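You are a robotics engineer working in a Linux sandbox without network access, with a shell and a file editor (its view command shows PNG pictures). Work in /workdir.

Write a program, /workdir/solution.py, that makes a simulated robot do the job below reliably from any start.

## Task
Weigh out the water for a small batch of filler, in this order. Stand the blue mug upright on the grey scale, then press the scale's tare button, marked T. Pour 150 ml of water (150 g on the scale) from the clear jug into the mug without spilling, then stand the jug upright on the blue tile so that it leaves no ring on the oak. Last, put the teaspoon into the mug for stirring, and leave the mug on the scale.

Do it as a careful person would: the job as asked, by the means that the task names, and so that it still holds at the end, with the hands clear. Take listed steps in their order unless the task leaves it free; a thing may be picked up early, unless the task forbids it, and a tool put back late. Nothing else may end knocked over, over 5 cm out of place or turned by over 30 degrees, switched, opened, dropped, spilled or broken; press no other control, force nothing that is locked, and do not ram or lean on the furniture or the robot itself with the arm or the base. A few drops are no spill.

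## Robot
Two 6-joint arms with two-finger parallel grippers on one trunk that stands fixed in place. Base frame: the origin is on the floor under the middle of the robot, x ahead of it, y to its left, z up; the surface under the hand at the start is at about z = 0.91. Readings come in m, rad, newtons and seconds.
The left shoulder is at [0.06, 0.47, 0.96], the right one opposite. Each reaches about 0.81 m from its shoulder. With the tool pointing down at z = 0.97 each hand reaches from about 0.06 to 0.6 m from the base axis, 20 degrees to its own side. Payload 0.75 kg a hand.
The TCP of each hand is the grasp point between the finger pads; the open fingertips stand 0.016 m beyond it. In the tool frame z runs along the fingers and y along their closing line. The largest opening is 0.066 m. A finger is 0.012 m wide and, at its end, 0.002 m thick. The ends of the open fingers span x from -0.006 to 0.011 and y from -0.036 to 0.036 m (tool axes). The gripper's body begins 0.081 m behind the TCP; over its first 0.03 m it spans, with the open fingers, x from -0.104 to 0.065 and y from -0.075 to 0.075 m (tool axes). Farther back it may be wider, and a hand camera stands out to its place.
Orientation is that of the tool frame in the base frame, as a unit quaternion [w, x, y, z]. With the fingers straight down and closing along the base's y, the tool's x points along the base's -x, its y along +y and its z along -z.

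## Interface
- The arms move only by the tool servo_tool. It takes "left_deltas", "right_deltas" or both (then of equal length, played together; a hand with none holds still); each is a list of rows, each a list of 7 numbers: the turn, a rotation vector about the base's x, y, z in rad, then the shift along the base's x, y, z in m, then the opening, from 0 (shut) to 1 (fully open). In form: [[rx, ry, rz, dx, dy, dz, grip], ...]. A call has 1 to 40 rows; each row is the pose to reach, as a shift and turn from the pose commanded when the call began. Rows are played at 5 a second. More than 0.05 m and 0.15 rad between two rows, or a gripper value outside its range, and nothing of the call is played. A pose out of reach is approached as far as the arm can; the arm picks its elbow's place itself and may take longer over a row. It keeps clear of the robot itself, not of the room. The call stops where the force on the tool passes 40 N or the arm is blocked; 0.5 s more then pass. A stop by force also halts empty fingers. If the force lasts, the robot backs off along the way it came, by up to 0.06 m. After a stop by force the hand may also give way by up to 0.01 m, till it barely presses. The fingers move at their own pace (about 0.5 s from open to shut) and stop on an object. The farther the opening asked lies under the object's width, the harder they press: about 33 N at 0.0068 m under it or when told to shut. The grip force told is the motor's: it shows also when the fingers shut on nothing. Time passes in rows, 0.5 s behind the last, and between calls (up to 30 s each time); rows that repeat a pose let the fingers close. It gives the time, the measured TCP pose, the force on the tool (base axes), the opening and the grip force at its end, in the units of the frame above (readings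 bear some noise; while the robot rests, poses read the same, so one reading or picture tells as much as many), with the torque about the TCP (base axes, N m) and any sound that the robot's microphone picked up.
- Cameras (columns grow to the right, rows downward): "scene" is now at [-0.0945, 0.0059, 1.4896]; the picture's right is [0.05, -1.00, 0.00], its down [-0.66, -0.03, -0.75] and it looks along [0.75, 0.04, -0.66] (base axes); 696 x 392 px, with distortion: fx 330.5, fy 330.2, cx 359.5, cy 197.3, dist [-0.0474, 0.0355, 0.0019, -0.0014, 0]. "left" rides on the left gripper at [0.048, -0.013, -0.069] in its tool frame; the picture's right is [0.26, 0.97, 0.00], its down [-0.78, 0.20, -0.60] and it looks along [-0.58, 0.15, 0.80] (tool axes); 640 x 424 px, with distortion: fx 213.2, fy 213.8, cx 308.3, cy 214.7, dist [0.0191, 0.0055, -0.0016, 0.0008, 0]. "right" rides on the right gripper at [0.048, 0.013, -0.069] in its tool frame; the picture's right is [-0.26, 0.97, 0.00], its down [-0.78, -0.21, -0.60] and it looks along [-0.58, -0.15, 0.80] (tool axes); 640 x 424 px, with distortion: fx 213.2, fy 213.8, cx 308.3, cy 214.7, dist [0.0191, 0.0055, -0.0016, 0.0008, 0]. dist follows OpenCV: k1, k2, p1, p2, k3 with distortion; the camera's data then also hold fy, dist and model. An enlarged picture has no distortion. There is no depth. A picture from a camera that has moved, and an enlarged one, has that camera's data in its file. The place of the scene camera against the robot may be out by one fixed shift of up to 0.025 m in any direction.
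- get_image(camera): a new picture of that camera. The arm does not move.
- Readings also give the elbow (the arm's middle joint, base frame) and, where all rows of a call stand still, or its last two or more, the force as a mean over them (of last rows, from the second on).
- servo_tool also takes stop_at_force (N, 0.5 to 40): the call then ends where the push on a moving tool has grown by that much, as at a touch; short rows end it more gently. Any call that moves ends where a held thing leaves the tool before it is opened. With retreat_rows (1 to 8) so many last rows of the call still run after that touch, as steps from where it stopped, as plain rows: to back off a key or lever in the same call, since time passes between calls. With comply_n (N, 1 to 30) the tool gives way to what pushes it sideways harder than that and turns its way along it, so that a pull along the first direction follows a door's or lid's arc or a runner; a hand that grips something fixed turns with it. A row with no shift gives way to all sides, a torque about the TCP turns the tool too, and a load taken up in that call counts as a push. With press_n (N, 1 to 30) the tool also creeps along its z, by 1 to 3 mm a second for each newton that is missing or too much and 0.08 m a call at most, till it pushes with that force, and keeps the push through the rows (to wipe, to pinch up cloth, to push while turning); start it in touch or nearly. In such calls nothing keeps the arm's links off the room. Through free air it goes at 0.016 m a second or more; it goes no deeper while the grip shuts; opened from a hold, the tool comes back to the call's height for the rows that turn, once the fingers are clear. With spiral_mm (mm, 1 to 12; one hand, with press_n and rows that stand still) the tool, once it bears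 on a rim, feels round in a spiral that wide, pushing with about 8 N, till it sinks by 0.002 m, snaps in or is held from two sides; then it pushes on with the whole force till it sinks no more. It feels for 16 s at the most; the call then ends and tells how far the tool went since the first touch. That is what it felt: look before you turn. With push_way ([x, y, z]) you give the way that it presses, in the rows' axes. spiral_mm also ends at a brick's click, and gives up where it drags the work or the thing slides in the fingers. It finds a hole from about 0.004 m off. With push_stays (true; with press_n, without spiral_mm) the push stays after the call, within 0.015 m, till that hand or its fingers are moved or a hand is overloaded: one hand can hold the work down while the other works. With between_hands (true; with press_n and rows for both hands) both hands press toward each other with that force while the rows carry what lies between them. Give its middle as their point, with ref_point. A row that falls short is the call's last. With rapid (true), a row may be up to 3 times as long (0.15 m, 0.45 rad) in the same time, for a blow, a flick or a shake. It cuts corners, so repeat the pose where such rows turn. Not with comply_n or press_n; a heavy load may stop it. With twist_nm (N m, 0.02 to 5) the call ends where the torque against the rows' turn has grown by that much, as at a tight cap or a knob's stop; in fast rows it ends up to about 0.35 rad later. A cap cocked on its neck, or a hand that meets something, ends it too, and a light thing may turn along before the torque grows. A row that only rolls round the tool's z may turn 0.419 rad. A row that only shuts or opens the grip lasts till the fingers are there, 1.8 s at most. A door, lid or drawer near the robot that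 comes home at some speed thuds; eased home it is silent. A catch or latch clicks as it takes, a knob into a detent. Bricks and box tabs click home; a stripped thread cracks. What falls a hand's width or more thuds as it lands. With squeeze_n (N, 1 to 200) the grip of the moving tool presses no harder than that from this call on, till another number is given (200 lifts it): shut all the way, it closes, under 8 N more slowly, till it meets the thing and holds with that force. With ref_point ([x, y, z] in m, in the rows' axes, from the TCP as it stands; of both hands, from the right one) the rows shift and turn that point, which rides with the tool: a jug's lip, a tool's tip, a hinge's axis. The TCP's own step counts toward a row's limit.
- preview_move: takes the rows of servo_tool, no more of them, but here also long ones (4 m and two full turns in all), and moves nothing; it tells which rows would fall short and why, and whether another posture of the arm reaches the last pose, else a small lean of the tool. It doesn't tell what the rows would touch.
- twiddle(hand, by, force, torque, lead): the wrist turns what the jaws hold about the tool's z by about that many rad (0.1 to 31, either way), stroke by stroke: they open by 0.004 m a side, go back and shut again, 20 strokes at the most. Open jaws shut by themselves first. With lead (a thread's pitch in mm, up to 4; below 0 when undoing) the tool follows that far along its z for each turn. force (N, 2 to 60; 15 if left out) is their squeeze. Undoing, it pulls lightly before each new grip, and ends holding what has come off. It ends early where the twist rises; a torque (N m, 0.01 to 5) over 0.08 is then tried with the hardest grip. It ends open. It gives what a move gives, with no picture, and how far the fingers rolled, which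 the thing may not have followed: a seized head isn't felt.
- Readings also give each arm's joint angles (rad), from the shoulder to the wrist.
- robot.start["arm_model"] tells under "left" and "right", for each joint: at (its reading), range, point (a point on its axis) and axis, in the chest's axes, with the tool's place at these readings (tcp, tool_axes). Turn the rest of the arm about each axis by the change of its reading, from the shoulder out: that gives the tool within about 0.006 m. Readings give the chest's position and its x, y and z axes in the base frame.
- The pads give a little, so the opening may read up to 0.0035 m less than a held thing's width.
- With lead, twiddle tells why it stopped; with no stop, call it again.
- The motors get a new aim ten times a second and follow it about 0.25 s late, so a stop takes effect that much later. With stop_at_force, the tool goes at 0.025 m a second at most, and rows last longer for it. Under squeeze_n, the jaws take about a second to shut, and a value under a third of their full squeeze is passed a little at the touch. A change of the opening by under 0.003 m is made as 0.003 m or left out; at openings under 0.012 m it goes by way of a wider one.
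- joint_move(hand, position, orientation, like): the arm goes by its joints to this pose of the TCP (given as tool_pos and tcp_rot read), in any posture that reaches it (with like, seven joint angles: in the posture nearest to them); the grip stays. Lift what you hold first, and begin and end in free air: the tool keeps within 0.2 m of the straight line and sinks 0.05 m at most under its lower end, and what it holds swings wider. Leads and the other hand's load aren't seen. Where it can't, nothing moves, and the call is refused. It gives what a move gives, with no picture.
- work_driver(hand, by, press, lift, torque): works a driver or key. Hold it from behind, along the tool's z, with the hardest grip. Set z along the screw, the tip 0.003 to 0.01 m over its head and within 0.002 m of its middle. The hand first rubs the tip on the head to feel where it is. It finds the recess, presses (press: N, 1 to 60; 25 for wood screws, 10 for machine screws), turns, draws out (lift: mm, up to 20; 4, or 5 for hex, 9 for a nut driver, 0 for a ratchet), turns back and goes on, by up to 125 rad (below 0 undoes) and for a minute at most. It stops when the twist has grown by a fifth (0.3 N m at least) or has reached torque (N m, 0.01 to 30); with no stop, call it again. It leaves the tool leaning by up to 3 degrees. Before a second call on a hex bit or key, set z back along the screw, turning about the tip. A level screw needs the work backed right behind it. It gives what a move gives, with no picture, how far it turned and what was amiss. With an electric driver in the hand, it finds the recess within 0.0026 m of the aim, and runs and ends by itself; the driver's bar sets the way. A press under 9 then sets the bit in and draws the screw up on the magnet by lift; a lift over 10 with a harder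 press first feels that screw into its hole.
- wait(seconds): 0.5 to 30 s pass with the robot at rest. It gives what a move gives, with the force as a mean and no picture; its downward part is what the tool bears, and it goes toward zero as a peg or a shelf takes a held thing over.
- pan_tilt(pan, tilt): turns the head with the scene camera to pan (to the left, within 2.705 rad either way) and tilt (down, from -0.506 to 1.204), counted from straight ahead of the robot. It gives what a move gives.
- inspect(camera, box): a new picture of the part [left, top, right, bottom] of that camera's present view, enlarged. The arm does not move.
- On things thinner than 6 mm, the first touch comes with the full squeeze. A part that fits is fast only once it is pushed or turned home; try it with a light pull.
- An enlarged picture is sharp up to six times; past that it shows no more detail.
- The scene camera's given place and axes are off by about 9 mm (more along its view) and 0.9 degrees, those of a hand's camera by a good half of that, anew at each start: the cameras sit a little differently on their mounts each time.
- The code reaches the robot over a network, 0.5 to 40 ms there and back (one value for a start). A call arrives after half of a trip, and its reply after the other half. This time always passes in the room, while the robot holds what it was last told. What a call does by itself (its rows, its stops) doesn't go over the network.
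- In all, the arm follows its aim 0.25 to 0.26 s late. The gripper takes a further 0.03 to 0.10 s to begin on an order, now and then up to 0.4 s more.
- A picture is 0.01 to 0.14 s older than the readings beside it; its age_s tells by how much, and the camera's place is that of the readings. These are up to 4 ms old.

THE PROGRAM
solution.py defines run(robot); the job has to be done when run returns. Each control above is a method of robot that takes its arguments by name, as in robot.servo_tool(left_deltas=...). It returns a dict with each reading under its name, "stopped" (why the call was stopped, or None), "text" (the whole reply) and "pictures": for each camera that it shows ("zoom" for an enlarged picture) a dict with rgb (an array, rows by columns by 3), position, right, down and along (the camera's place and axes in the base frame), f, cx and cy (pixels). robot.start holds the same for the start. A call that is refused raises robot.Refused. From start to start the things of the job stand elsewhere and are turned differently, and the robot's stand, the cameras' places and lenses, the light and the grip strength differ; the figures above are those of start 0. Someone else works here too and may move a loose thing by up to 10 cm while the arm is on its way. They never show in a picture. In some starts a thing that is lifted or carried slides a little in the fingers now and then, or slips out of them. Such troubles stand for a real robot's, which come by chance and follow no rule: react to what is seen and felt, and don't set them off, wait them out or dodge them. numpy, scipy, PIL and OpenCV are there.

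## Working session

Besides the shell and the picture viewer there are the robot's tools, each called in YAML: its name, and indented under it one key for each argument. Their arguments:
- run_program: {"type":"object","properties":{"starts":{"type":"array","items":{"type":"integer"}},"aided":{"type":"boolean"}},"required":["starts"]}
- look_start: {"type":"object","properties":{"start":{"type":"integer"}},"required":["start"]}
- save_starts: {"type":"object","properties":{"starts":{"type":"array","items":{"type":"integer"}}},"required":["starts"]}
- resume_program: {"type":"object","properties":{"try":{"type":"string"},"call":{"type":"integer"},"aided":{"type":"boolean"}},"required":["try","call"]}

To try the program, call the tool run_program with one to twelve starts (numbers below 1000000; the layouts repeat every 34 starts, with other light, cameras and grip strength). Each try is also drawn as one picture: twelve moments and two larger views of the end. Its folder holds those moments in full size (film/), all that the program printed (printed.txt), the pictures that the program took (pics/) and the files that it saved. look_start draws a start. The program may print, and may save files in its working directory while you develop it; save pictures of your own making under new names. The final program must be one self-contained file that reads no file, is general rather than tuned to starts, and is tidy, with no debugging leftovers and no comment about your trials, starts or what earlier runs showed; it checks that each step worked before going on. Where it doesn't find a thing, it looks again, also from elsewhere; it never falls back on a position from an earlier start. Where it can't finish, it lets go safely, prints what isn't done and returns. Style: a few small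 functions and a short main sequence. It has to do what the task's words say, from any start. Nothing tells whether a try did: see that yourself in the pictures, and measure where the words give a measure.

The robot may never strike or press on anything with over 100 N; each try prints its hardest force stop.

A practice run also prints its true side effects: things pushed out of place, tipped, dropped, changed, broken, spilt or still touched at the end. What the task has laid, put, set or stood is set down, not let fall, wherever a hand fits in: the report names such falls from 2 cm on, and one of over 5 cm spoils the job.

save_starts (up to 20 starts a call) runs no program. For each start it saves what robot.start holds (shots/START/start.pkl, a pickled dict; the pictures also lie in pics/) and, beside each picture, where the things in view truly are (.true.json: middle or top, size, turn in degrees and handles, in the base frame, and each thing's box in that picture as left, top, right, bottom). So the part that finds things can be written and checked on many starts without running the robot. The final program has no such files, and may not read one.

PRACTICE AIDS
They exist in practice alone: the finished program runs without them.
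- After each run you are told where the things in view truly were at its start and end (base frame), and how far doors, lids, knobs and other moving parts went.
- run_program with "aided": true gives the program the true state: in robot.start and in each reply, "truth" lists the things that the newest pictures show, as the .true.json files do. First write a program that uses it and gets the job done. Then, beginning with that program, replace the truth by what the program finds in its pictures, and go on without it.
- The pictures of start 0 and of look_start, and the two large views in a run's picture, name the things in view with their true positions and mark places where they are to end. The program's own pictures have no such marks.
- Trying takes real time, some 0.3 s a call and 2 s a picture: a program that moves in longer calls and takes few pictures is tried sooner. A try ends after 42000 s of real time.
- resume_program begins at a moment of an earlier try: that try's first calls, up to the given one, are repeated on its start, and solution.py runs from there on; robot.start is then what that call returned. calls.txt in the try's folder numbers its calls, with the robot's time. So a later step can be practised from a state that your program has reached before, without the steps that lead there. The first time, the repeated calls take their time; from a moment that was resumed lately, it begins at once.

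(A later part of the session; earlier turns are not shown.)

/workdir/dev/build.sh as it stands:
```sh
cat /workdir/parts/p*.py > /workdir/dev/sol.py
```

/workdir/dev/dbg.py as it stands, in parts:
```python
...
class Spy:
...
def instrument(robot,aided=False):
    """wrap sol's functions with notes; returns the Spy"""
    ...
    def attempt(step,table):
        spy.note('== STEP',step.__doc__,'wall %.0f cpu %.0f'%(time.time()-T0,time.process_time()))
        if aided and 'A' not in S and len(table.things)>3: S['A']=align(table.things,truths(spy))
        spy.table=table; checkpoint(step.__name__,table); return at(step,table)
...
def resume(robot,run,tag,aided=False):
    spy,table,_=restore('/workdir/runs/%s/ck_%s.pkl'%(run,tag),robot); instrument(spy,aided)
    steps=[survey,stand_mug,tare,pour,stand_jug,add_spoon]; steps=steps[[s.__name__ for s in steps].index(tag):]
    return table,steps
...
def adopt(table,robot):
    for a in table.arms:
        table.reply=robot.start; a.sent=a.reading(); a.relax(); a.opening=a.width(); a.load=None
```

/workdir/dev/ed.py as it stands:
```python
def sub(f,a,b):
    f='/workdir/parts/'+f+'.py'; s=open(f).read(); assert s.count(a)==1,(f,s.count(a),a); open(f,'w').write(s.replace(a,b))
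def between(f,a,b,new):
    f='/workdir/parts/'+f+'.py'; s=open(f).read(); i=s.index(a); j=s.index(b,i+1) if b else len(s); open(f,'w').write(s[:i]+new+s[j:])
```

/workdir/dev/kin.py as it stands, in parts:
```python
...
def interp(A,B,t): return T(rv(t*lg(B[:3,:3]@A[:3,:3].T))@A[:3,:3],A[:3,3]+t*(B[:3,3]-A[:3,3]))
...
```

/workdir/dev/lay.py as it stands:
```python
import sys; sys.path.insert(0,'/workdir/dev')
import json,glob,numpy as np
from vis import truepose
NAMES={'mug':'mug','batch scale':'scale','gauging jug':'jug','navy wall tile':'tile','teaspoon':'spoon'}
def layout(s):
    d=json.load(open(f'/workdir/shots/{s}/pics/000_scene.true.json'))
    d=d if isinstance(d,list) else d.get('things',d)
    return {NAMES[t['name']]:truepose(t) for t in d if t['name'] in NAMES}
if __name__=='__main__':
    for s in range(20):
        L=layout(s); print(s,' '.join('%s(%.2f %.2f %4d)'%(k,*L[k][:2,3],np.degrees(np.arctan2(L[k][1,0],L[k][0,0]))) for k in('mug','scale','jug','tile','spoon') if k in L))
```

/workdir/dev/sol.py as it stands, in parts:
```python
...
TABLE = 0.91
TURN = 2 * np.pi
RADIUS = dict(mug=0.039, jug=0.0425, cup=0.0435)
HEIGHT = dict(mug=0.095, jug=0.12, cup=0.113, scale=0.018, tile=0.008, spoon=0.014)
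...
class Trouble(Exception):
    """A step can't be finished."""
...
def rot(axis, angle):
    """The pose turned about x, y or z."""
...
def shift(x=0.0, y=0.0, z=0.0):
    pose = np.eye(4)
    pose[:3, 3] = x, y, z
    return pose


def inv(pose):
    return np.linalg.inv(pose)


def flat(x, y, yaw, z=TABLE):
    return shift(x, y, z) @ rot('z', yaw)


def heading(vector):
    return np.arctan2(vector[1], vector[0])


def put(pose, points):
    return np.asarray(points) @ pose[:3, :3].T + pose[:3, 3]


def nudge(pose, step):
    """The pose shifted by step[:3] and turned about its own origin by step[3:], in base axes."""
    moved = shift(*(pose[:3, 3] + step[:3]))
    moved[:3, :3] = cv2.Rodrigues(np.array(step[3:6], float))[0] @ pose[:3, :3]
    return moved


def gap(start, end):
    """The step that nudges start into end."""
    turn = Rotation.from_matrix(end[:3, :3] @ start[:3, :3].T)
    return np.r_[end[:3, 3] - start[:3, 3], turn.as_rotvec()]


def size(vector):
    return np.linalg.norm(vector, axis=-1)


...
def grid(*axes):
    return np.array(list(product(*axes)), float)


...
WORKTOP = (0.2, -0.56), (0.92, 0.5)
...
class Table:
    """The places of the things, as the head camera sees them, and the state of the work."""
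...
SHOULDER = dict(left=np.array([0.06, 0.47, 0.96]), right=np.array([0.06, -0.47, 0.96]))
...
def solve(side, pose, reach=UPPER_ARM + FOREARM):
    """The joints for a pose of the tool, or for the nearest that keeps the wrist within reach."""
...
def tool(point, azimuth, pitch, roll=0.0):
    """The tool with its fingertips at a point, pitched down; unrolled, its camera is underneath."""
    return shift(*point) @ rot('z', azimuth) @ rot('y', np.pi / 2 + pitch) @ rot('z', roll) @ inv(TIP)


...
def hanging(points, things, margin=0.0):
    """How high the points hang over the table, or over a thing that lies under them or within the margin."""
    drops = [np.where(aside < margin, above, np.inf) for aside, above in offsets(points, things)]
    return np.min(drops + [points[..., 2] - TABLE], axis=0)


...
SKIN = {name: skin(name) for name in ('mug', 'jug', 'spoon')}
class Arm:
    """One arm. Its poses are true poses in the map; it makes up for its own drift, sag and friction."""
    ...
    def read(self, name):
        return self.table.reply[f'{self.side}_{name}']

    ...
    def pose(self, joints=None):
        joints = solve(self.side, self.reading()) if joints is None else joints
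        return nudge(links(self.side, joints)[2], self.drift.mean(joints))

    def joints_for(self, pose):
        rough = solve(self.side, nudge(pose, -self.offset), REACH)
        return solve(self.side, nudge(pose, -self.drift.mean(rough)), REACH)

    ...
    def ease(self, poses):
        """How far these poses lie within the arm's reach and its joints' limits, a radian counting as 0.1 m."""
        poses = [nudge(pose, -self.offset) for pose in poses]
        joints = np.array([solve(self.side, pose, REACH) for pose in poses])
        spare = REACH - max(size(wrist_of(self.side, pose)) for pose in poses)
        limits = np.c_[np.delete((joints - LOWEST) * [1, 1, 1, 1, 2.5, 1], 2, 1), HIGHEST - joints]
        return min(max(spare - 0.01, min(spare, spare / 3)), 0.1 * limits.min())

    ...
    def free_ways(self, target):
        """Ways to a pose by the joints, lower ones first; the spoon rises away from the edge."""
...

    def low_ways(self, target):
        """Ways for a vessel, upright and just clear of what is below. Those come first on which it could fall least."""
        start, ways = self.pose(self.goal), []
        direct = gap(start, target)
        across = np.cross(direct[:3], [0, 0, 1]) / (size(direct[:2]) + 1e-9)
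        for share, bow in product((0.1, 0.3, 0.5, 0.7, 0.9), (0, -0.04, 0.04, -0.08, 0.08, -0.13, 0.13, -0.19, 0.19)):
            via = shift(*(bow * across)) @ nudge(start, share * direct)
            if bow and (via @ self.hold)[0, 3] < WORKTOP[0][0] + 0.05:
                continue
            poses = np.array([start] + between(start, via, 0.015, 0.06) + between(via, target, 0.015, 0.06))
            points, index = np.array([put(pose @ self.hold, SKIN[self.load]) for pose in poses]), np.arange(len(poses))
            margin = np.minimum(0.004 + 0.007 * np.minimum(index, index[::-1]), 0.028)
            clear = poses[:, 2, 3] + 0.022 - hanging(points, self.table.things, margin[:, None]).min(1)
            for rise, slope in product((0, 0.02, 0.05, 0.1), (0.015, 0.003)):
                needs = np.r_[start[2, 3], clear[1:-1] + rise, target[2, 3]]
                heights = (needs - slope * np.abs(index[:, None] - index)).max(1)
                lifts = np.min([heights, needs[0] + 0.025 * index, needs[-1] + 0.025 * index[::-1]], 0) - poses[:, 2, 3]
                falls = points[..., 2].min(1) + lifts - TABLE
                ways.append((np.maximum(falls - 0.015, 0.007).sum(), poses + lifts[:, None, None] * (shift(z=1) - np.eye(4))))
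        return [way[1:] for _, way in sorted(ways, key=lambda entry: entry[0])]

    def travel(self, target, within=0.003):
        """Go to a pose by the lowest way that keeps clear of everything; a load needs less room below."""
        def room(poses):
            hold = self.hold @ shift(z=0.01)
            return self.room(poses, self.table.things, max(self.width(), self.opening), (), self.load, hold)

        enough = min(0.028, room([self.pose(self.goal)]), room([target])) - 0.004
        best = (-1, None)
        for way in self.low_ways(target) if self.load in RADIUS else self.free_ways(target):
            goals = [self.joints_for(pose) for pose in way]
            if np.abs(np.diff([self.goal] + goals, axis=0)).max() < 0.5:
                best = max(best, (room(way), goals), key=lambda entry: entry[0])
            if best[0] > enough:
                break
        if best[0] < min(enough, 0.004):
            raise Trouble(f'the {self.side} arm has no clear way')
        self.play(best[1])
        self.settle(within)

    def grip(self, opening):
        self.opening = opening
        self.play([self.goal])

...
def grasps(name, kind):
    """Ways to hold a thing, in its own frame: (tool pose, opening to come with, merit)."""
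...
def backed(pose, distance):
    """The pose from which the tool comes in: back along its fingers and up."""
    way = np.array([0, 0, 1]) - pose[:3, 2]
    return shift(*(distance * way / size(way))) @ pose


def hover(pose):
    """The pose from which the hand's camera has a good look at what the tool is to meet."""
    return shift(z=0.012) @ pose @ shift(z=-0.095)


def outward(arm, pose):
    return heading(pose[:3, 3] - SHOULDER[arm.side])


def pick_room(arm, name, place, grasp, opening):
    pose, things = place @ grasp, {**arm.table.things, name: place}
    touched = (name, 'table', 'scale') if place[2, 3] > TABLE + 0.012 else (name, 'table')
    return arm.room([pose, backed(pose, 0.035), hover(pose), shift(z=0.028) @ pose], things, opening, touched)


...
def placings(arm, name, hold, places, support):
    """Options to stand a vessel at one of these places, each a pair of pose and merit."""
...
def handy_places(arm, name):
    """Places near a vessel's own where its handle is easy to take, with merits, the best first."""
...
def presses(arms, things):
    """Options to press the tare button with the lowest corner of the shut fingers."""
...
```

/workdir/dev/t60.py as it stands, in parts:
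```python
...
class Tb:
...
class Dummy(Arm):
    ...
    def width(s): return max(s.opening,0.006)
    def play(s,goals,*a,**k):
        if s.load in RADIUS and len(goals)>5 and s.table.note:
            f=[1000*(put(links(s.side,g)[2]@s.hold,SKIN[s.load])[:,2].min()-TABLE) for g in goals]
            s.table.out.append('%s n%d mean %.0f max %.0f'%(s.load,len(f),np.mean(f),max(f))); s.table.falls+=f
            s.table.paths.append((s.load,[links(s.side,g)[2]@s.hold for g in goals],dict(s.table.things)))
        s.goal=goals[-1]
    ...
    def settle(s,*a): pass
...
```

```bash
cd /workdir && python - <<'E'
import sys; sys.path.insert(0,'dev')
from ed import *
between('p5','    def low_ways(self, target):','    def grip(','''    def low_ways(self, target):
        """Ways for a vessel, upright and just clear of what is below. Those come first on which it could fall least."""
        start, ways = self.pose(self.goal), []
        direct = gap(start, target)
        across = np.cross(direct[:3], [0, 0, 1]) / (size(direct[:2]) + 1e-9)
        for share, bow, twist in product((0.1, 0.5, 0.9), (0, -0.04, 0.04, -0.08, 0.08, -0.13, 0.13, -0.19, 0.19), (0, -0.35, 0.35)):
            via = nudge(nudge(start, share * direct), np.r_[bow * across, 0, 0, twist])
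            if bow and (via @ self.hold)[0, 3] < WORKTOP[0][0] + 0.05:
                continue
            poses = np.array([start] + between(start, via, 0.015, 0.06) + between(via, target, 0.015, 0.06))
            points, index = np.array([put(pose @ self.hold, SKIN[self.load]) for pose in poses]), np.arange(len(poses))
            margin = np.minimum(0.004 + 0.007 * np.minimum(index, index[::-1]), 0.028)
            clear = poses[:, 2, 3] + 0.022 - hanging(points, self.table.things, margin[:, None]).min(1)
            for rise in (0, 0.02, 0.05, 0.1):
                needs = np.r_[start[2, 3], clear[1:-1] + rise, target[2, 3]]
                heights = (needs - 0.015 * np.abs(index[:, None] - index)).max(1)
                lifts = np.min([heights, needs[0] + 0.025 * index, needs[-1] + 0.025 * index[::-1]], 0) - poses[:, 2, 3]
                falls = np.maximum(points[..., 2].min(1) + lifts - TABLE - 0.015, 0.007)
                ways.append((falls.sum() + 0.1 * abs(twist), [shift(z=lift) @ pose for lift, pose in zip(lifts, poses)]))
        return [way[1:] for _, way in sorted(ways, key=lambda entry: entry[0])]

    def travel(self, target, within=0.003):
        """Go to a pose by the lowest way that keeps clear of everything; a load needs less room below."""
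        def room(poses):
            hold = self.hold @ shift(z=0.01)
            return self.room(poses, self.table.things, max(self.width(), self.opening), (), self.load, hold)

        enough = min(0.028, room([self.pose(self.goal)]), room([target])) - 0.004
        most, chosen = -1, None
        for way in self.low_ways(target) if self.load in RADIUS else self.free_ways(target):
            if room(way[::3]) > most and (margin := room(way)) > most:
                goals = [self.joints_for(pose) for pose in way]
                if np.abs(np.diff([self.goal] + goals, axis=0)).max() < 0.5:
                    most, chosen = margin, goals
            if most > enough:
                break
        if most < min(enough, 0.004):
            raise Trouble(f'the {self.side} arm has no clear way')
        self.play(chosen)
        self.settle(within)

''')
E
sh dev/build.sh; time OMP_NUM_THREADS=1 python dev/t60.py "[0]" | sort -n | cut -c1-150
```

```text
 0/0  ok mug n18 mean 32 max 41 | jug n19 mean 30 max 53 | jug n14 mean 34 max 41 6s
 1/0  ok mug n16 mean 22 max 22 | mug n19 mean 36 max 41 | jug n17 mean 29 max 53 | jug n12 mean 32 max 41 4s
 2/0  ok mug n36 mean 22 max 22 | mug n20 mean 32 max 41 | jug n28 mean 27 max 53 | jug n32 mean 32 max 41 8s
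 3/0  ok mug n18 mean 34 max 41 | jug n19 mean 22 max 22 | jug n20 mean 30 max 53 | jug n12 mean 34 max 41 7s
 4/0  ok mug n16 mean 22 max 22 | mug n22 mean 31 max 41 | jug n20 mean 30 max 53 | jug n19 mean 31 max 41 5s
 5/0  ok mug n22 mean 32 max 41 | jug n7 mean 22 max 22 | jug n22 mean 27 max 53 | jug n16 mean 30 max 41 5s
 6/0  ok mug n25 mean 22 max 22 | mug n22 mean 32 max 41 | jug n42 mean 22 max 22 | jug n20 mean 32 max 53 | jug n6 mean 37 max 41 13s
 7/0  ok mug n16 mean 32 max 41 | jug n22 mean 38 max 53 | jug n30 mean 37 max 41 6s
 8/0  ok mug n26 mean 22 max 22 | mug n18 mean 34 max 41 | jug n18 mean 22 max 22 | jug n22 mean 28 max 53 | jug n13 mean 33 max 41 7s
 9/0  ok mug n22 mean 22 max 22 | mug n21 mean 33 max 41 | jug n22 mean 32 max 53 | jug n16 mean 30 max 41 6s
10/0  ok mug n20 mean 32 max 41 | jug n24 mean 29 max 53 | jug n20 mean 30 max 41 4s
11/0  ok mug n13 mean 38 max 41 | jug n26 mean 28 max 53 | jug n12 mean 35 max 41 5s
12/0  ok mug n14 mean 38 max 41 | jug n30 mean 28 max 53 | jug n16 mean 33 max 41 4s
13/0  ok mug n19 mean 36 max 41 | jug n32 mean 22 max 22 | jug n21 mean 29 max 53 | jug n12 mean 34 max 41 8s
14/0  ok mug n18 mean 38 max 41 | jug n24 mean 30 max 53 | jug n14 mean 34 max 41 5s
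15/0  ok mug n19 mean 35 max 41 | jug n42 mean 22 max 22 | jug n26 mean 27 max 53 | jug n14 mean 32 max 41 15s
16/0  ok mug n16 mean 33 max 41 | jug n20 mean 39 max 53 | jug n28 mean 38 max 41 5s
17/0  ok mug n19 mean 22 max 22 | mug n20 mean 33 max 41 | jug n26 mean 27 max 53 | jug n39 mean 46 max 125 5s
18/0  ok mug n22 mean 30 max 41 | jug n18 mean 33 max 53 | jug n14 mean 35 max 41 4s
19/0  ok mug n22 mean 34 max 41 | jug n32 mean 22 max 22 | jug n22 mean 28 max 53 | jug n6 mean 31 max 38 8s
20 of 20 falls mean 30 >50: 0.02 >70: 0.01 n 76
real	1m10.185s
user	1m59.839s
sys	0m4.413s
```

```bash
cd /workdir && time OMP_NUM_THREADS=1 python dev/t60.py "range(1,8)" mug | cut -c1-150
```

```text
 1/1 mug(0.791 -0.353 -50) FAIL stand_mug: there is no way to take the mug  0s
 1/2 mug(0.805 -0.336 -58) FAIL stand_mug: there is no way to take the mug  0s
 1/5 mug(0.811 -0.334 -60) FAIL stand_mug: there is no way to take the mug  0s
 1/7 mug(0.819 -0.377 -50) FAIL stand_mug: there is no way to take the mug  0s
136 of 140 falls mean 31 >50: 0.02 >70: 0.01 n 75
real	6m56.177s
user	12m58.545s
sys	0m29.933s
```

```bash
cd /workdir && OMP_NUM_THREADS=1 python dev/t18.py | sort -n | cut -c1-150; awk '/STEP stand the mug/{f=1} /STEP tare/{f=0} f' runs/034_start35/log.txt | grep -v "inspect\|get_image\|match\|locate" | cut -c1-140 | head -40
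```

```text
 0 | mug 35 r p43h | tare 12 l p45 | jug 27 l p43h lip 1.6 34 38 LOOK | spoon  5 r p80 p 4 4s
 1 | mug  0 turn 15 p43 -> 34 r p34h | tare 27 r p67 | jug 13 l p26h lip 1.6 13 66  | spoon 21 r p90 p14 2s
 2 | mug  0 turn 35 p69 -> 31 r p34h | tare 35 l p74 | jug 34 l p43h lip -1.6 34 79  | spoon 24 l p80 p17 7s
 3 | mug 30 r p43h | tare 35 r p60 | jug  4 turn 35 p83 -> 28 l p43h lip 1.6 28 80  | spoon 26 l p69 p14 6s
 4 | mug  0 turn 32 p60 -> 35 r p43h | tare 14 r p37 | jug 21 l p34h lip 1.6 30 80  | spoon 18 l p80 p 3 4s
 5 | mug 35 r p43h | tare 35 r p60 | jug  0 turn 22 p69 -> 31 l p43h lip 1.6 31 80  | spoon 20 r p80 p10 4s
 6 | mug  7 turn 35 p83 -> 35 r p43h | tare 34 l p74 | jug  0 turn 35 p83 -> 34 l p43h lip 1.6 34 80  | spoon 24 l p80 p17 11s
 7 | mug 23 r p52 | tare 35 r p60 | jug 34 l p43h lip -1.6 34 80  | spoon 26 r p69 p21 5s
 8 | mug  0 turn 35 p69 -> 33 r p34h | tare 23 r p60 | jug  0 turn 35 p69 -> 32 l p34h lip 1.6 32 80  | spoon 12 r p69 p 7 6s
 9 | mug  0 turn 24 p60 -> 35 r p34h | tare 35 l p74 | jug 34 l p43h lip 1.9 34 76  | spoon 14 l p80 p 4 5s
10 | mug 35 r p43h | tare 35 r p67 | jug 34 l p43h lip 1.6 34 80  | spoon 14 l p80 p 4 4s
11 | mug 35 r p43h | tare 35 l p45 | jug 21 l p43h lip 1.6 34 34 LOOK | spoon 26 r p69 p14 4s
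12 | mug 35 r p43h | tare 35 l p52 | jug 33 l p34h lip 1.6  4 25 LOOK | spoon 11 r p80 p17 3s
13 | mug 12 r p60 | tare 35 r p60 | jug  0 turn 25 p69 -> 30 l p34h lip 1.6 30 72  | spoon 24 r p80 p17 7s
14 | mug 35 r p43h | tare 35 r p52 | jug 34 l p43h lip 1.6 34 80  | spoon 16 l p57 p19 4s
15 | mug 35 r p69 | tare 32 r p67 | jug  0 turn 35 p83 -> 34 l p43h lip 1.6 34 80  | spoon 24 r p80 p17 13s
16 | mug 31 r p52 | tare 35 r p60 | jug 26 l p43h lip -1.6 26 80  | spoon 24 r p80 p17 4s
17 | mug  3 turn 29 p60 -> 28 r p43h | tare 35 r p67 | jug 12 l p34h lip -1.6 18 62  | spoon 24 r p80 p17 4s
18 | mug 29 r p34h | tare 12 r p37 | jug 34 l p43h lip 1.6 34 75  | spoon 13 l p80 p 4 3s
19 | mug 22 r p69 | tare 35 r p74 | jug  0 turn 35 p69 -> 35 l p26h lip 1.6 35 75  | spoon 24 r p80 p17 7s
   == STEP stand the mug on the scale wall 59 cpu 6
   CHECKPOINT stand_mug 30
   -- update scale True (659 -134 910 y-82 t0)
   -- update mug True (744 -362 910 y-57 t0)
   -- update mug True (744 -362 910 y-57 t0)
   >> turn_handle mug
   >> take mug
34 servo_tool t52.9 r n26 p[ 660.9 -340.9 1063.4] F[-18.1  -1.8  -3.4] w29.9
35 servo_tool t53.6 r n1 p[ 661.8 -341.1 1066.4] F[-6.3 -0.1 -6.3] w29.9
36 servo_tool t54.4 r n1 p[ 662.7 -343.2 1067.7] F[-2.8  0.7 -7.2] w29.9
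37 servo_tool t55.1 r n1 p[ 660.4 -341.2 1068.7] F[22.7  3.9  2.7] w29.9
38 servo_tool t55.9 r n1 p[ 659.4 -341.8 1071.8] F[ 2.3  0.8 -7.4] w29.9
   -- register  n123 [-2.7  4.3 -1.2 -4.5 -6.7 -4.1]
   -- spin mug (744 -362 910 y-57 t0) (744 -362 910 y-57 t0)
41 servo_tool t58.9 r n8 p[ 702.2 -306.8 1036.2] F[-21.9  -4.2  -3.9] w29.9
42 servo_tool t59.8 r n1 p[ 705.7 -306.7 1029.1] F[-22.9  -5.6  -4. ] w29.9
   -- register  n114 [-0.8 -0.   1.  -4.8  7.6 -4.6]
45 servo_tool t61.9 r n4 p[ 715.9 -299.5  998.6] F[-20.4  -4.5  -1.5] w29.9
   -- register  n84 [-0.1 -0.3  1.7 -4.2  1.2 -1.1]
48 servo_tool t63.4 r n1 p[ 716.9 -299.2  998.6] F[-15.   -2.7   1.5] w10.4
49 servo_tool t64.6 r n3 p[ 719.1 -299.1 1031.2] F[-3.5 -0.4 -5.9] w6.2 H[ 32 -51  40] t14 f927
   -- register  n48 [-3.2 -4.2  4.4 -7.2  7.4 -7.6]
   -- register ['mug'] n69 [   0.8    0.3    0.2  192.  -183.2   32.1]
   -- register ['mug'] n69 [ 0.8  0.3  0.2 54.  25.1 39.9]
   -- register ['mug'] n69 [  0.8   0.3   0.2 -84.5 233.   46.8]
   -- register ['mug'] n67 [   0.1    0.8   -0.5 -257.6  469.4   47.4]
   -- track 28 (764 -345 942 y-55 t16) ERR [-0.4 -4.9  1.4] yaw -50 tilt 14
   >> set_down
53 servo_tool t67.3 r n3 p[ 709.3 -306.2 1030.2] F[31.3  6.1  1.2] w6.2 H[ 32 -51  40] t13 f924
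54 servo_tool t68.6 r n3 p[ 696.  -314.7 1028.1] F[28.6  6.5 -0.3] w6.2 H[ 34 -53  40] t10 f921
55 servo_tool t69.7 r n3 p[ 683.2 -321.7 1027.5] F[25.9  7.4 -0.9] w6.2 H[ 33 -53  40] t8 f922
56 servo_tool t70.9 r n3 p[ 670.7 -330.8 1026.1] F[  0.1  -0.7 -10.7] w6.0 H[ 31 -54  40] t5 f924
57 servo_tool t72.0 r n3 p[ 657.1 -338.7 1036.1] F[-22.5  -8.4  -9.3] w6.0 H[ 31 -53  40] t3 f937
58 servo_tool t73.1 r n3 p[ 642.3 -346.7 1033.4] F[-15.9  -7.5  -7.5] w6.0 H[ 30 -54  40] t1 f938
59 servo_tool t73.8 r n1 p[ 642.3 -346.8 1033.5] F[-15.3  -6.9  -8. ] w6.0 H[ 30 -53  40] t1 f938
60 servo_tool t74.6 r n1 p[ 641.1 -349.2 1017.7] F[1.6 2.  3.7] w6.0 H[ 30 -53  39] t2 f923
   -- register  n28 [-11.9  -5.4  -5.2  -0.5 -20.2   6.2]
   -- register ['mug'] n99 [-2.8  1.3  0.1  6.1  1.  83.9]
   -- register ['mug'] n99 [ -2.8   1.3   0.1 101.9 231.5  68.2]
   -- register ['mug'] n84 [ -3.3   2.6  -0.4 168.2 427.7  23.6]
```

```bash
cd /workdir && grep -v "inspect\|match\|locate" runs/039_start103/log.txt | awk '/STEP stand the mug/{f=1} f' | cut -c1-140 | head -40; cat > /tmp/t.py <<'E'
import sys; sys.path.insert(0,'/workdir/dev')
import t60
from t60 import *
np.set_printoptions(precision=2,suppress=True,linewidth=200)
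t=Tb(); t.things=T=layout(1); t.arms=[Dummy('left',t),Dummy('right',t)]; a=t.arms[1]
for pitch,depth,fw in((.75,.022,.012),(.75,.016,.012),(.65,.016,.01),(.6,.014,.01),(.5,.012,.01),(.5,.012,.005),(.4,.01,.005)):
    out=[]
    for r in np.arange(.70,.8,.01):
        P=flat(.06+r*np.cos(.25),-.47+r*np.sin(.25),-1.17)
        m=max(pick_room(a,'mug',P,rot('z',ang)@tool((.0365,way*fw,.095-depth),way*np.pi/2,pitch),.03) for ang,way in grid(np.linspace(1.25,TURN-1.25,25),(-1,1)))
        out.append(1000*m)
    print(pitch,depth,fw,np.round(out))
E
python /tmp/t.py
```

```text
   == STEP stand the mug on the scale wall 70 cpu 8
30 get_image scene
   CHECKPOINT stand_mug 30
   -- update scale True (635 -118 910 y-82 t0)
   -- update mug True (722 -345 910 y-57 t0)
   -- update mug True (722 -346 910 y-57 t0)
   >> turn_handle mug
   >> take mug
34 servo_tool t54.7 r n26 p[ 660.2 -339.7 1062.3] F[-13.1  -2.4  -1.1] w30.0
35 servo_tool t55.4 r n1 p[ 662.9 -339.5 1069.3] F[-19.   -0.2  -5.8] w30.0
37 get_image right
   -- register  n76 [ -6.   10.2   3.  -23.  -25.1  -9.3]
   >> recover
38 servo_tool t57.6 l n3 p[ 310.6  524.6 1188.5] F[3.5 0.9 1.2] w65.9
   >> release
39 servo_tool t58.3 r n1 p[ 664.  -339.2 1071.4] F[-20.1  -1.7  -5.8] w30.0
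40 servo_tool t60.4 r n8 p[ 644.5 -357.  1128.7] F[ 1.   0.6 -8.6] w30.0
41 servo_tool t66.2 r n26 p[ 313.7 -503.2 1197.5] F[ 8.5 -0.1  7.4] w30.0
   -- update scale True (635 -118 910 y-82 t0)
   -- update mug False (722 -346 910 y-57 t0)
   -- search mug (792 -294 910 y-65 t0)
   -- update jug True (479 110 910 y155 t0)
   -- update tile True (722 148 910 y98 t0)
   -- update cup True (827 -209 910 y168 t0)
   -- update spoon True (428 -241 910 y-124 t0)
   -- update scale True (635 -118 910 y-82 t0)
   -- update mug True (792 -294 910 y-66 t0)
   -- update mug True (792 -294 910 y-66 t0)
   >> turn_handle mug
   >> recover
53 servo_tool t70.0 l n3 p[ 310.1  524.6 1188.9] F[ 2.3 -1.3  0.2] w65.9
54 servo_tool t71.1 r n3 p[ 312.8 -504.7 1196.5] F[ 1.9 -2.4 -3.2] w30.0
   -- update scale True (635 -118 910 y-82 t0)
   -- update mug True (792 -294 910 y-66 t0)
   -- update jug True (479 110 910 y155 t0)
   -- update tile True (722 148 910 y98 t0)
   -- update cup True (827 -209 910 y168 t0)
   -- update spoon True (428 -241 910 y-124 t0)
   -- update scale True (635 -118 910 y-82 t0)
   -- update mug True (792 -294 910 y-66 t0)
0.75 0.022 0.012 [  4.   1.  -6. -15. -25. -34. -43. -53. -63. -72. -82.]
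0.75 0.016 0.012 [  4.   1.  -8. -17. -26. -36. -45. -55. -64. -74. -83.]
0.65 0.016 0.01 [ 21.  12.   4.   1.  -7. -16. -26. -35. -45. -54. -64.]
0.6 0.014 0.01 [ 29.  20.  10.   4.   0.  -8. -18. -27. -37. -46. -56.]
0.5 0.012 0.01 [ 35.  35.  26.  17.   7.   3.  -2. -12. -21. -31. -41.]
0.5 0.012 0.005 [ 35.  35.  31.  21.  12.   4.   1.  -7. -16. -26. -36.]
0.4 0.01 0.005 [ 35.  35.  35.  34.  24.  14.   7.   2.  -3. -13. -22.]
```

```bash
cd /workdir && python - <<'E'
import sys; sys.path.insert(0,'dev')
from ed import *
between('p6',"    return [(rot('z', angle) @ tool((0.0365","def backed(",'''    pitches = (0.9, 1.05, 1.2, 1.45) if kind == 'rim' else (0.4, 0.52, 0.64, 0.75)
    return [(rot('z', angle) @ tool((0.0365, way * min(0.011 / np.tan(pitch), 0.012), HEIGHT[name] - depth), way * np.pi / 2, pitch),
             0.03, -0.2 * min(pitch - 1.25, 0) ** 2)
            for angle, way, pitch in grid(np.linspace(1.25, TURN - 1.25, 13), (-1, 1), pitches)
            for depth in [min(0.04 * pitch - 0.008, 0.022)]]


''')
E
sh dev/build.sh; cat dev/test_mug.py; cat > solution.py <<'E'
import sys; sys.path.insert(0,'/workdir/dev')
import dbg, sol
def run(robot):
    table,steps=dbg.resume(robot,'039_start103','stand_mug',True)
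    dbg.adopt(table,robot)
    print(sol.attempt(sol.stand_mug,table))
E
```

```text
import sys; sys.path.insert(0,'/workdir/dev')
import dbg, sol
def run(robot):
    robot=dbg.instrument(robot,'truth' in robot.start)
    table=sol.Table(robot)
    for side in('left','right'): sol.Arm(robot,side,table)
    for step in (sol.survey,sol.stand_mug):
        if not sol.attempt(step,table): break
```

resume_program:
  try: "039_start103"
  call: 54
  aided: true

```text
start 103: the program ran to its end; ended at 102 s after 83 calls; force stops 0; side effects: none; picture: runs/040_start103/film.png
truly, at the start (base frame, m): mug middle [0.743, -0.348, 0.957], turned -58.0 degrees; batch scale middle [0.65, -0.108, 0.919], turned -82.0 degrees; batch scale tare button middle [0.573, -0.175, 0.929], slid to -0.0 (shut 0.0, open 0.002); gauging jug middle [0.474, 0.128, 0.97], turned 154.0 degrees; navy wall tile middle [0.739, 0.156, 0.914], turned -83.0 degrees; teaspoon middle [0.442, -0.229, 0.917], turned -125.0 degrees
truly, at the end (base frame, m): mug middle [0.81, -0.299, 0.957], turned -67.0 degrees; batch scale middle [0.65, -0.108, 0.919], turned -82.0 degrees; batch scale tare button middle [0.573, -0.175, 0.929], slid to -0.0 (shut 0.0, open 0.002); gauging jug middle [0.474, 0.128, 0.97], turned 154.0 degrees; navy wall tile middle [0.739, 0.156, 0.914], turned -83.0 degrees; teaspoon middle [0.442, -0.229, 0.917], turned -125.0 degrees
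truly, parts that move: batch scale tare button slides from 0 (shut) to 2 (open) mm: -0 at the start, -0 to -0 on the way, -0 at the end
Trying to stand the mug on the scale: there is no way to take the mug.
Trying to stand the mug on the scale: there is no way to take the mug.
Trying to stand the mug on the scale: there is no way to take the mug.
Trying to stand the mug on the scale: there is no way to take the mug.
Trying to stand the mug on the scale: there is no way to take the mug.
Trying to stand the mug on the scale: there is no way to take the mug.
Trying to stand the mug on the scale: there is no way to take the mug.
Trying to stand the mug on the scale: there is no way to take the mug.
False
```

```bash
cd /workdir && cat > solution.py <<'E'
import sys; sys.path.insert(0,'/workdir/dev')
import dbg, sol, numpy as np
def run(robot):
    g=sol.grasps; P=[0.4,0.52,0.64][int(open('/workdir/dev/which').read())%3]; open('/workdir/dev/which','w').write(str([0.4,0.52,0.64].index(P)+1)); print('pitch',P)
    sol.grasps=lambda n,k:[e for e in g(n,k) if k=='handle' or abs(np.arcsin(-e[0][2,2])-P)<0.01]
    robot=dbg.instrument(robot,'truth' in robot.start)
    table=sol.Table(robot)
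    for side in('left','right'): sol.Arm(robot,side,table)
    for step in (sol.survey,sol.stand_mug):
        if not sol.attempt(step,table): break
E
echo 0 > dev/which
```

```text
(no output)
```

run_program:
  starts: [1,35,137]
  aided: true

```text
start 1: the program ran to its end; ended at 210 s after 191 calls; force stops 0; side effects: none; picture: runs/041_start1/film.png
truly, at the start (base frame, m): mug middle [0.743, -0.348, 0.957], turned -58.0 degrees; batch scale middle [0.65, -0.108, 0.919], turned -82.0 degrees; batch scale tare button middle [0.573, -0.175, 0.929], slid to -0.0 (shut 0.0, open 0.002); gauging jug middle [0.474, 0.128, 0.97], turned 154.0 degrees; navy wall tile middle [0.739, 0.156, 0.914], turned -83.0 degrees; teaspoon middle [0.442, -0.229, 0.917], turned -125.0 degrees
truly, at the end (base frame, m): mug middle [0.596, -0.076, 0.975], turned -172.0 degrees; batch scale middle [0.65, -0.108, 0.919], turned -82.0 degrees; batch scale tare button middle [0.573, -0.175, 0.929], slid to -0.0 (shut 0.0, open 0.002); gauging jug middle [0.474, 0.128, 0.97], turned 154.0 degrees; navy wall tile middle [0.739, 0.156, 0.914], turned -83.0 degrees; teaspoon middle [0.442, -0.229, 0.917], turned -125.0 degrees
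truly, parts that move: batch scale tare button slides from 0 (shut) to 2 (open) mm: -0 at the start, -0 to -0 on the way, -0 at the end
pitch 0.52
Trying to stand the mug on the scale: the handle of the mug points elsewhere.

start 35: the program ran to its end; ended at 214 s after 209 calls; force stops 0; side effects: none; picture: runs/041_start35/film.png
truly, at the start (base frame, m): mug middle [0.743, -0.348, 0.957], turned -58.0 degrees; batch scale middle [0.65, -0.108, 0.919], turned -82.0 degrees; batch scale tare button middle [0.573, -0.175, 0.929], slid to -0.0 (shut 0.0, open 0.002); gauging jug middle [0.474, 0.128, 0.97], turned 154.0 degrees; navy wall tile middle [0.739, 0.156, 0.914], turned -83.0 degrees; teaspoon middle [0.442, -0.229, 0.917], turned -125.0 degrees
truly, at the end (base frame, m): mug middle [0.596, -0.074, 0.975], turned -173.0 degrees; batch scale middle [0.65, -0.108, 0.919], turned -82.0 degrees; batch scale tare button middle [0.573, -0.175, 0.929], slid to -0.0 (shut 0.0, open 0.002); gauging jug middle [0.474, 0.128, 0.97], turned 154.0 degrees; navy wall tile middle [0.739, 0.156, 0.914], turned -83.0 degrees; teaspoon middle [0.442, -0.229, 0.917], turned -125.0 degrees
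truly, parts that move: batch scale tare button slides from 0 (shut) to 2 (open) mm: -0 at the start, -0 to -0 on the way, -0 at the end
pitch 0.4
Trying to stand the mug on the scale: the mug is no longer where it was.
Trying to stand the mug on the scale: there is no way to take the mug.

start 137: the program ran to its end; ended at 167 s after 150 calls; force stops 0; side effects: none; picture: runs/041_start137/film.png
truly, at the start (base frame, m): mug middle [0.743, -0.348, 0.957], turned -58.0 degrees; batch scale middle [0.65, -0.108, 0.919], turned -82.0 degrees; batch scale tare button middle [0.573, -0.175, 0.929], slid to -0.0 (shut 0.0, open 0.002); gauging jug middle [0.474, 0.128, 0.97], turned 154.0 degrees; navy wall tile middle [0.739, 0.156, 0.914], turned -83.0 degrees; teaspoon middle [0.442, -0.229, 0.917], turned -125.0 degrees
truly, at the end (base frame, m): mug middle [0.594, -0.072, 0.975], turned -170.0 degrees; batch scale middle [0.65, -0.108, 0.919], turned -82.0 degrees; batch scale tare button middle [0.573, -0.175, 0.929], slid to -0.0 (shut 0.0, open 0.002); gauging jug middle [0.474, 0.128, 0.97], turned 154.0 degrees; navy wall tile middle [0.739, 0.156, 0.914], turned -83.0 degrees; teaspoon middle [0.442, -0.229, 0.917], turned -125.0 degrees
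truly, parts that move: batch scale tare button slides from 0 (shut) to 2 (open) mm: -0 at the start, -0 to -0 on the way, -0 at the end
pitch 0.64
Trying to stand the mug on the scale: the mug is no longer where it was.
```

```bash
cd /workdir && for s in 1 35 137; do echo "== $s $(head -1 runs/041_start$s/printed.txt)"; grep "take mug\|H\[\|update mug\|search mug\|release" runs/041_start$s/log.txt | sed -E 's/servo_tool t[0-9.]+//; s/F\[.*\] w/w/' | awk '/H\[/{printf "%s %s %s | ", $(NF-1),$NF, ""; next} {print}' | uniq | cut -c1-260| head -24; done
```

```text
== 1 pitch 0.52
   -- search mug (761 -349 910 y-57 t0)
   -- update mug True (760 -349 910 y-57 t0)
   >> take mug
t11 f910  | t11 f929  | t9 f920  | t7 f923  | t5 f925  | t4 f939  | t2 f940  | t2 f938  | t1 f928  | t1 f921  | t1 f910  | t1 f910  | t1 f910  |    >> release
   -- update mug True (691 -361 910 y-114 t0)
   >> take mug
   >> release
   -- update mug True (691 -361 910 y-95 t0)
   -- update mug True (691 -361 910 y-94 t0)
   >> take mug
t10 f902  | t12 f914  | t12 f920  | t10 f923  | t8 f924  | t6 f930  | t5 f941  | t4 f942  | t3 f940  | t1 f929  | t1 f923  | t1 f921  | t1 f912  | t1 f910  | t1 f910  |    >> release
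   -- update mug True (694 -363 910 y-139 t0)
   >> take mug
t0 f931  | t1 f929  | t1 f931  | t1 f931  | t1 f950  | t1 f960  | t1 f962  | t2 f962  | t2 f963  | t2 f960  | t2 f945  | t2 f940  | t2 f938  | t2 f937  | t2 f940  | t2 f939  | t2 f939  | t2 f928  | t2 f927  | t1 f928  | t0 f928  |    >> release
   -- update mug True (641 -87 928 y-173 t0)
== 35 pitch 0.4
   -- search mug (744 -362 910 y-57 t0)
   -- update mug True (744 -362 910 y-57 t0)
   >> take mug
   >> release
   -- update mug False (744 -362 910 y-57 t0)
   -- search mug (705 -274 910 y-57 t0)
   -- update mug True (705 -274 910 y-57 t0)
   -- update mug True (705 -275 910 y-57 t0)
   >> take mug
t4 f909  | t6 f920  | t5 f920  | t5 f924  | t4 f926  | t4 f924  | t4 f922  | t4 f921  | t7 f915  | t8 f912  | t9 f913  | t8 f910  | t9 f913  | t8 f914  | t8 f913  | t8 f907  | t8 f903  | t7 f904  | t6 f905  | t5 f906  | t4 f907  | t3 f908  | t2 f909  | t1 f909
   -- update mug True (593 -310 910 y-79 t0)
   -- update mug True (593 -310 910 y-78 t0)
   >> take mug
t6 f905  | t14 f904  | t13 f913  | t12 f929  | t11 f928  | t9 f930  | t8 f928  | t7 f926  | t7 f917  | t5 f916  | t5 f906  | t4 f908  | t3 f909  | t3 f909  |    >> release
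   -- update mug True (593 -308 910 y-113 t0)
   >> take mug
t0 f935  | t1 f933  | t1 f950  | t1 f950  | t1 f950  | t1 f960  | t1 f959  | t1 f957  | t1 f945  | t2 f935  | t2 f939  | t2 f930  | t2 f927  | t2 f927  |    >> release
   -- update mug True (625 -97 928 y-174 t0)
== 137 pitch 0.64
   -- search mug (737 -335 910 y-57 t0)
   -- update mug True (737 -335 910 y-57 t0)
   >> take mug
t12 f911  | t13 f923  | t11 f922  | t9 f921  | t7 f921  | t5 f925  | t4 f934  | t2 f937  | t1 f935  | t1 f923  | t1 f920  | t1 f921  | t1 f928  | t1 f928  | t1 f930  | t1 f922  | t1 f919  | t2 f910  | t2 f909  | t2 f909  |    >> release
   -- update mug True (629 -393 910 y-110 t0)
   >> take mug
   >> release
   -- update mug True (552 -409 910 y-111 t0)
   >> take mug
t0 f935  | t1 f934  | t1 f936  | t5 f927  | t5 f946  | t4 f954  | t4 f954  | t4 f954  | t4 f954  | t5 f951  | t6 f932  | t3 f929  | t3 f943  | t3 f940  | t3 f934  | t2 f933  | t2 f932  | t2 f929  | t2 f927  | t2 f927  |    >> release
   -- update mug True (615 -67 928 y-171 t0)
```

```bash
cd /workdir && python - <<'E'
import sys; sys.path.insert(0,'dev')
from ed import *
between('p6',"    pitches = (0.9, 1.05","def backed(",'''    # Only a flat hand reaches a far rim, and it can't dip in as deep.
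    pitches = np.array((0.9, 1.05, 1.2, 1.45) if kind == 'rim' else (0.28, 0.4, 0.52, 0.64, 0.75))
    depths = np.interp(pitches, [0.4, 0.75], [0.008, 0.022])
    return [(rot('z', angle) @ tool((0.0365, way * depth / 2 / np.tan(pitch), HEIGHT[name] - depth), way * np.pi / 2, pitch),
             0.03, -0.2 * min(pitch - 1.25, 0) ** 2)
            for angle, way, (pitch, depth) in product(np.linspace(1.25, TURN - 1.25, 13), (-1, 1), zip(pitches, depths))]


''')
E
sh dev/build.sh; cat > solution.py <<'E'
import sys; sys.path.insert(0,'/workdir/dev')
import dbg, sol
def run(robot):
    table,steps=dbg.resume(robot,'039_start103','stand_mug',True)
    dbg.adopt(table,robot)
    print(sol.attempt(sol.stand_mug,table))
E
cat > /tmp/t.py <<'E'
import sys; sys.path.insert(0,'/workdir/dev')
import dbg,pickle
from sol import *
t,_,n=pickle.load(open('/workdir/runs/039_start103/ck_stand_mug.pkl','rb')); a=t.arms[1]; print(1000*a.offset)
P=flat(.792,-.294,np.radians(-66))
for m,p,g in sorted([(pick_room(a,'mug',P,g,o),np.arcsin(-g[2,2]),g) for g,o,_ in grasps('mug','far rim')],key=lambda e:-e[0])[:5]: print('%.1f %.2f'%(1000*m,p), np.round(1000*np.array([a.ease([q]) for q in (P@g,backed(P@g,.035),hover(P@g),shift(z=.028)@P@g)])),np.round(a.joints_for(P@g),2))
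E
python /tmp/t.py
```

```text
[-16.7 -15.5  -0.3   0.    0.   -0. ]
3.1 0.28 [ 5. 20.  9.  3.] [ 0.3  1.1  0.6  0.8  0.2 -0.9]
-0.6 0.40 [ 2.  8. 31. -1.] [ 0.3  1.1  0.5  0.4  0.4 -0.5]
-1.7 0.28 [ 1.  5. 56. -2.] [ 0.1  1.2  0.4  1.1  0.6 -1.3]
-8.0 0.28 [ 0.  5. 35. -5.] [ 0.4  1.2  0.4 -0.8  0.3  0.8]
-10.9 0.40 [ -5.   1.  41. -11.] [ 0.2  1.2  0.3  0.8  0.7 -1. ]
```

resume_program:
  try: "039_start103"
  call: 54
  aided: true

```text
start 103: the program ran to its end; ended at 100 s after 83 calls; force stops 0; side effects: none; picture: runs/042_start103/film.png
truly, at the start (base frame, m): mug middle [0.743, -0.348, 0.957], turned -58.0 degrees; batch scale middle [0.65, -0.108, 0.919], turned -82.0 degrees; batch scale tare button middle [0.573, -0.175, 0.929], slid to -0.0 (shut 0.0, open 0.002); gauging jug middle [0.474, 0.128, 0.97], turned 154.0 degrees; navy wall tile middle [0.739, 0.156, 0.914], turned -83.0 degrees; teaspoon middle [0.442, -0.229, 0.917], turned -125.0 degrees
truly, at the end (base frame, m): mug middle [0.81, -0.299, 0.957], turned -67.0 degrees; batch scale middle [0.65, -0.108, 0.919], turned -82.0 degrees; batch scale tare button middle [0.573, -0.175, 0.929], slid to -0.0 (shut 0.0, open 0.002); gauging jug middle [0.474, 0.128, 0.97], turned 154.0 degrees; navy wall tile middle [0.739, 0.156, 0.914], turned -83.0 degrees; teaspoon middle [0.442, -0.229, 0.917], turned -125.0 degrees
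truly, parts that move: batch scale tare button slides from 0 (shut) to 2 (open) mm: -0 at the start, -0 to -0 on the way, -0 at the end
Trying to stand the mug on the scale: there is no way to take the mug.
Trying to stand the mug on the scale: there is no way to take the mug.
Trying to stand the mug on the scale: there is no way to take the mug.
Trying to stand the mug on the scale: there is no way to take the mug.
Trying to stand the mug on the scale: there is no way to take the mug.
Trying to stand the mug on the scale: there is no way to take the mug.
Trying to stand the mug on the scale: there is no way to take the mug.
Trying to stand the mug on the scale: there is no way to take the mug.
False
```

```bash
cd /workdir && grep "update mug\|search mug" runs/042_start103/log.txt | head -3; cat > /tmp/t.py <<'E'
import sys; sys.path.insert(0,'/workdir/dev')
import dbg,pickle
from sol import *
t,_,n=pickle.load(open('/workdir/runs/039_start103/ck_stand_mug.pkl','rb')); a=t.arms[1]
P=t.things['mug']=flat(.792,-.294,np.radians(-66))
m,p,g=max([(pick_room(a,'mug',P,g,o),np.arcsin(-g[2,2]),g) for g,o,_ in grasps('mug','far rim')],key=lambda e:e[0])
pl=handy_places(a,'mug')
print([(np.round(1000*q[:2,3]),round(np.degrees(heading(q[:,0]))),round(1000*w)) for q,w in pl[:4]])
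for m,w,q in list(placings(a,'mug',inv(g),pl,'table'))[:12]: print('%.1f %.1f'%(1000*m,1000*w),1000*q[:2,3],round(np.degrees(heading(q[:,0]))))
E
python /tmp/t.py
```

```text
   -- update mug False (722 -346 910 y-57 t0)
   -- search mug (792 -294 910 y-66 t0)
   -- update mug True (792 -294 910 y-66 t0)
[(array([ 763., -301.]), -166, 32), (array([ 763., -301.]), -152, 31), (array([ 756., -272.]), -166, 31), (array([ 770., -330.]), -166, 31)]
```

```bash
cd /workdir && cat >> /tmp/t.py <<'E'
np.set_printoptions(precision=2,suppress=True,linewidth=200)
start=P@g; print('start',solve('right',start), 'azimuth',np.degrees(heading(start[:,2])),np.degrees(outward(a,P)))
for pull in (.03,.07,.12):
  for turn in (-.6,-.3,0,.3):
    Q=shift(-pull*np.cos(.24),-pull*np.sin(.24))@P@rot('z',turn); pose=Q@g
    way=[start]+between(start,shift(z=.03)@pose,.2,.5)
    print(pull,turn,round(np.degrees(heading(Q[:,0]))),'ease %.0f'%(1000*a.ease([pose])),solve('right',pose),'jump %.2f'%np.abs(np.diff([solve('right',p) for p in way],axis=0)).max(),'room %.0f'%(1000*a.room([pose,shift(z=.028)@pose],t.things,.03,('table',),'mug',inv(g))))
E
python /tmp/t.py
```

```text
[(array([ 763., -301.]), -166, 32), (array([ 763., -301.]), -152, 31), (array([ 756., -272.]), -166, 31), (array([ 770., -330.]), -166, 31)]
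start [ 0.24  1.03  0.73  1.1   0.2  -1.14] azimuth 24.0 13.519414114129388
0.03 -0.6 -100 ease -2 [ 0.43  1.11  0.58 -1.25  0.62  1.38] jump 2.26 room -8
0.03 -0.3 -83 ease 21 [ 0.34  0.95  0.88 -1.46  0.22  1.53] jump 2.33 room 16
0.03 0 -66 ease 3 [ 0.24  0.91  0.97  1.68  0.18 -1.73] jump 0.19 room 3
0.03 0.3 -49 ease 24 [ 0.13  0.95  0.89  1.46  0.57 -1.63] jump 0.38 room 19
0.07 -0.6 -100 ease 26 [ 0.45  0.93  0.92 -1.49  0.6   1.67] jump 2.58 room 21
0.07 -0.3 -83 ease 23 [ 0.35  0.81  1.15 -1.97  0.24  2.05] jump 2.86 room 23
0.07 0 -66 ease 6 [ 0.24  0.77  1.22  2.21  0.22 -2.27] jump 0.77 room 1
0.07 0.3 -49 ease 51 [ 0.12  0.81  1.15  1.65  0.57 -1.85] jump 0.56 room 35
0.12 -0.6 -100 ease 55 [ 0.47  0.76  1.23 -1.68  0.62  1.91] jump 2.92 room 35
0.12 -0.3 -83 ease 38 [ 0.37  0.65  1.42 -2.28  0.32  2.38] jump 3.29 room 30
0.12 0 -66 ease 11 [ 0.24  0.62  1.48  2.5   0.3  -2.57] jump 1.22 room 11
0.12 0.3 -49 ease 67 [ 0.11  0.65  1.42  1.81  0.6  -2.05] jump 0.77 room 35
```

```bash
cd /workdir && python - <<'E'
import sys; sys.path.insert(0,'dev')
from ed import *
between('p6',"def handy_places(arm, name):","def presses(",'''def handy_places(arm, name):
    """Places near a vessel's own, with merits, the best first: where its handle is easy to take, else nearer."""
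    pose, places = arm.table.things[name], []
    grasp, opening, _ = grasps(name, 'handle')[0]
    for pull, aside, swing in grid((-0.025, 0, 0.03, 0.07, 0.12), (-0.03, 0, 0.03), np.arange(-12, 13) * 0.25):
        place = flat(*pose[:2, 3], outward(arm, pose) + np.pi, pose[2, 3]) @ shift(pull, aside) @ rot('z', swing)
        room, far = pick_room(arm, name, place, grasp, opening), size(place[:2, 3] - SHOULDER[arm.side][:2]) - 0.66
        if place[0, 3] > WORKTOP[0][0] + 0.07:
            places.append((place, max(room, -0.02) - 0.004 * abs(swing) - 0.1 * np.hypot(pull, aside) - 0.5 * max(far, 0)))
    return sorted(places, key=lambda entry: -entry[1])


''')
E
sh dev/build.sh
```

```text
(no output)
```

resume_program:
  try: "039_start103"
  call: 54
  aided: true

```text
start 103: the program ran to its end; ended at 378 s after 279 calls; force stops 0; side effects: mug blue tipped; picture: runs/043_start103/film.png
truly, at the start (base frame, m): mug middle [0.743, -0.348, 0.957], turned -58.0 degrees; batch scale middle [0.65, -0.108, 0.919], turned -82.0 degrees; batch scale tare button middle [0.573, -0.175, 0.929], slid to -0.0 (shut 0.0, open 0.002); gauging jug middle [0.474, 0.128, 0.97], turned 154.0 degrees; navy wall tile middle [0.739, 0.156, 0.914], turned -83.0 degrees; teaspoon middle [0.442, -0.229, 0.917], turned -125.0 degrees
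truly, at the end (base frame, m): mug middle [0.783, -0.327, 0.941], turned -1.0 degrees; batch scale middle [0.65, -0.108, 0.919], turned -82.0 degrees; batch scale tare button middle [0.573, -0.175, 0.929], slid to -0.0 (shut 0.0, open 0.002); gauging jug middle [0.474, 0.128, 0.97], turned 154.0 degrees; navy wall tile middle [0.739, 0.156, 0.914], turned -83.0 degrees; teaspoon middle [0.442, -0.229, 0.917], turned -125.0 degrees
truly, parts that move: batch scale tare button slides from 0 (shut) to 2 (open) mm: -0 at the start, -0 to -0 on the way, -0 at the end
Trying to stand the mug on the scale: the mug has slipped out of the right hand.
Trying to stand the mug on the scale: the mug was not found.
Trying to stand the mug on the scale: the mug was not found.
Trying to stand the mug on the scale: the mug was not found.
Trying to stand the mug on the scale: the mug was not found.
Trying to stand the mug on the scale: the mug was not found.
Trying to stand the mug on the scale: the mug was not found.
Trying to stand the mug on the scale: the mug was not found.
False
```

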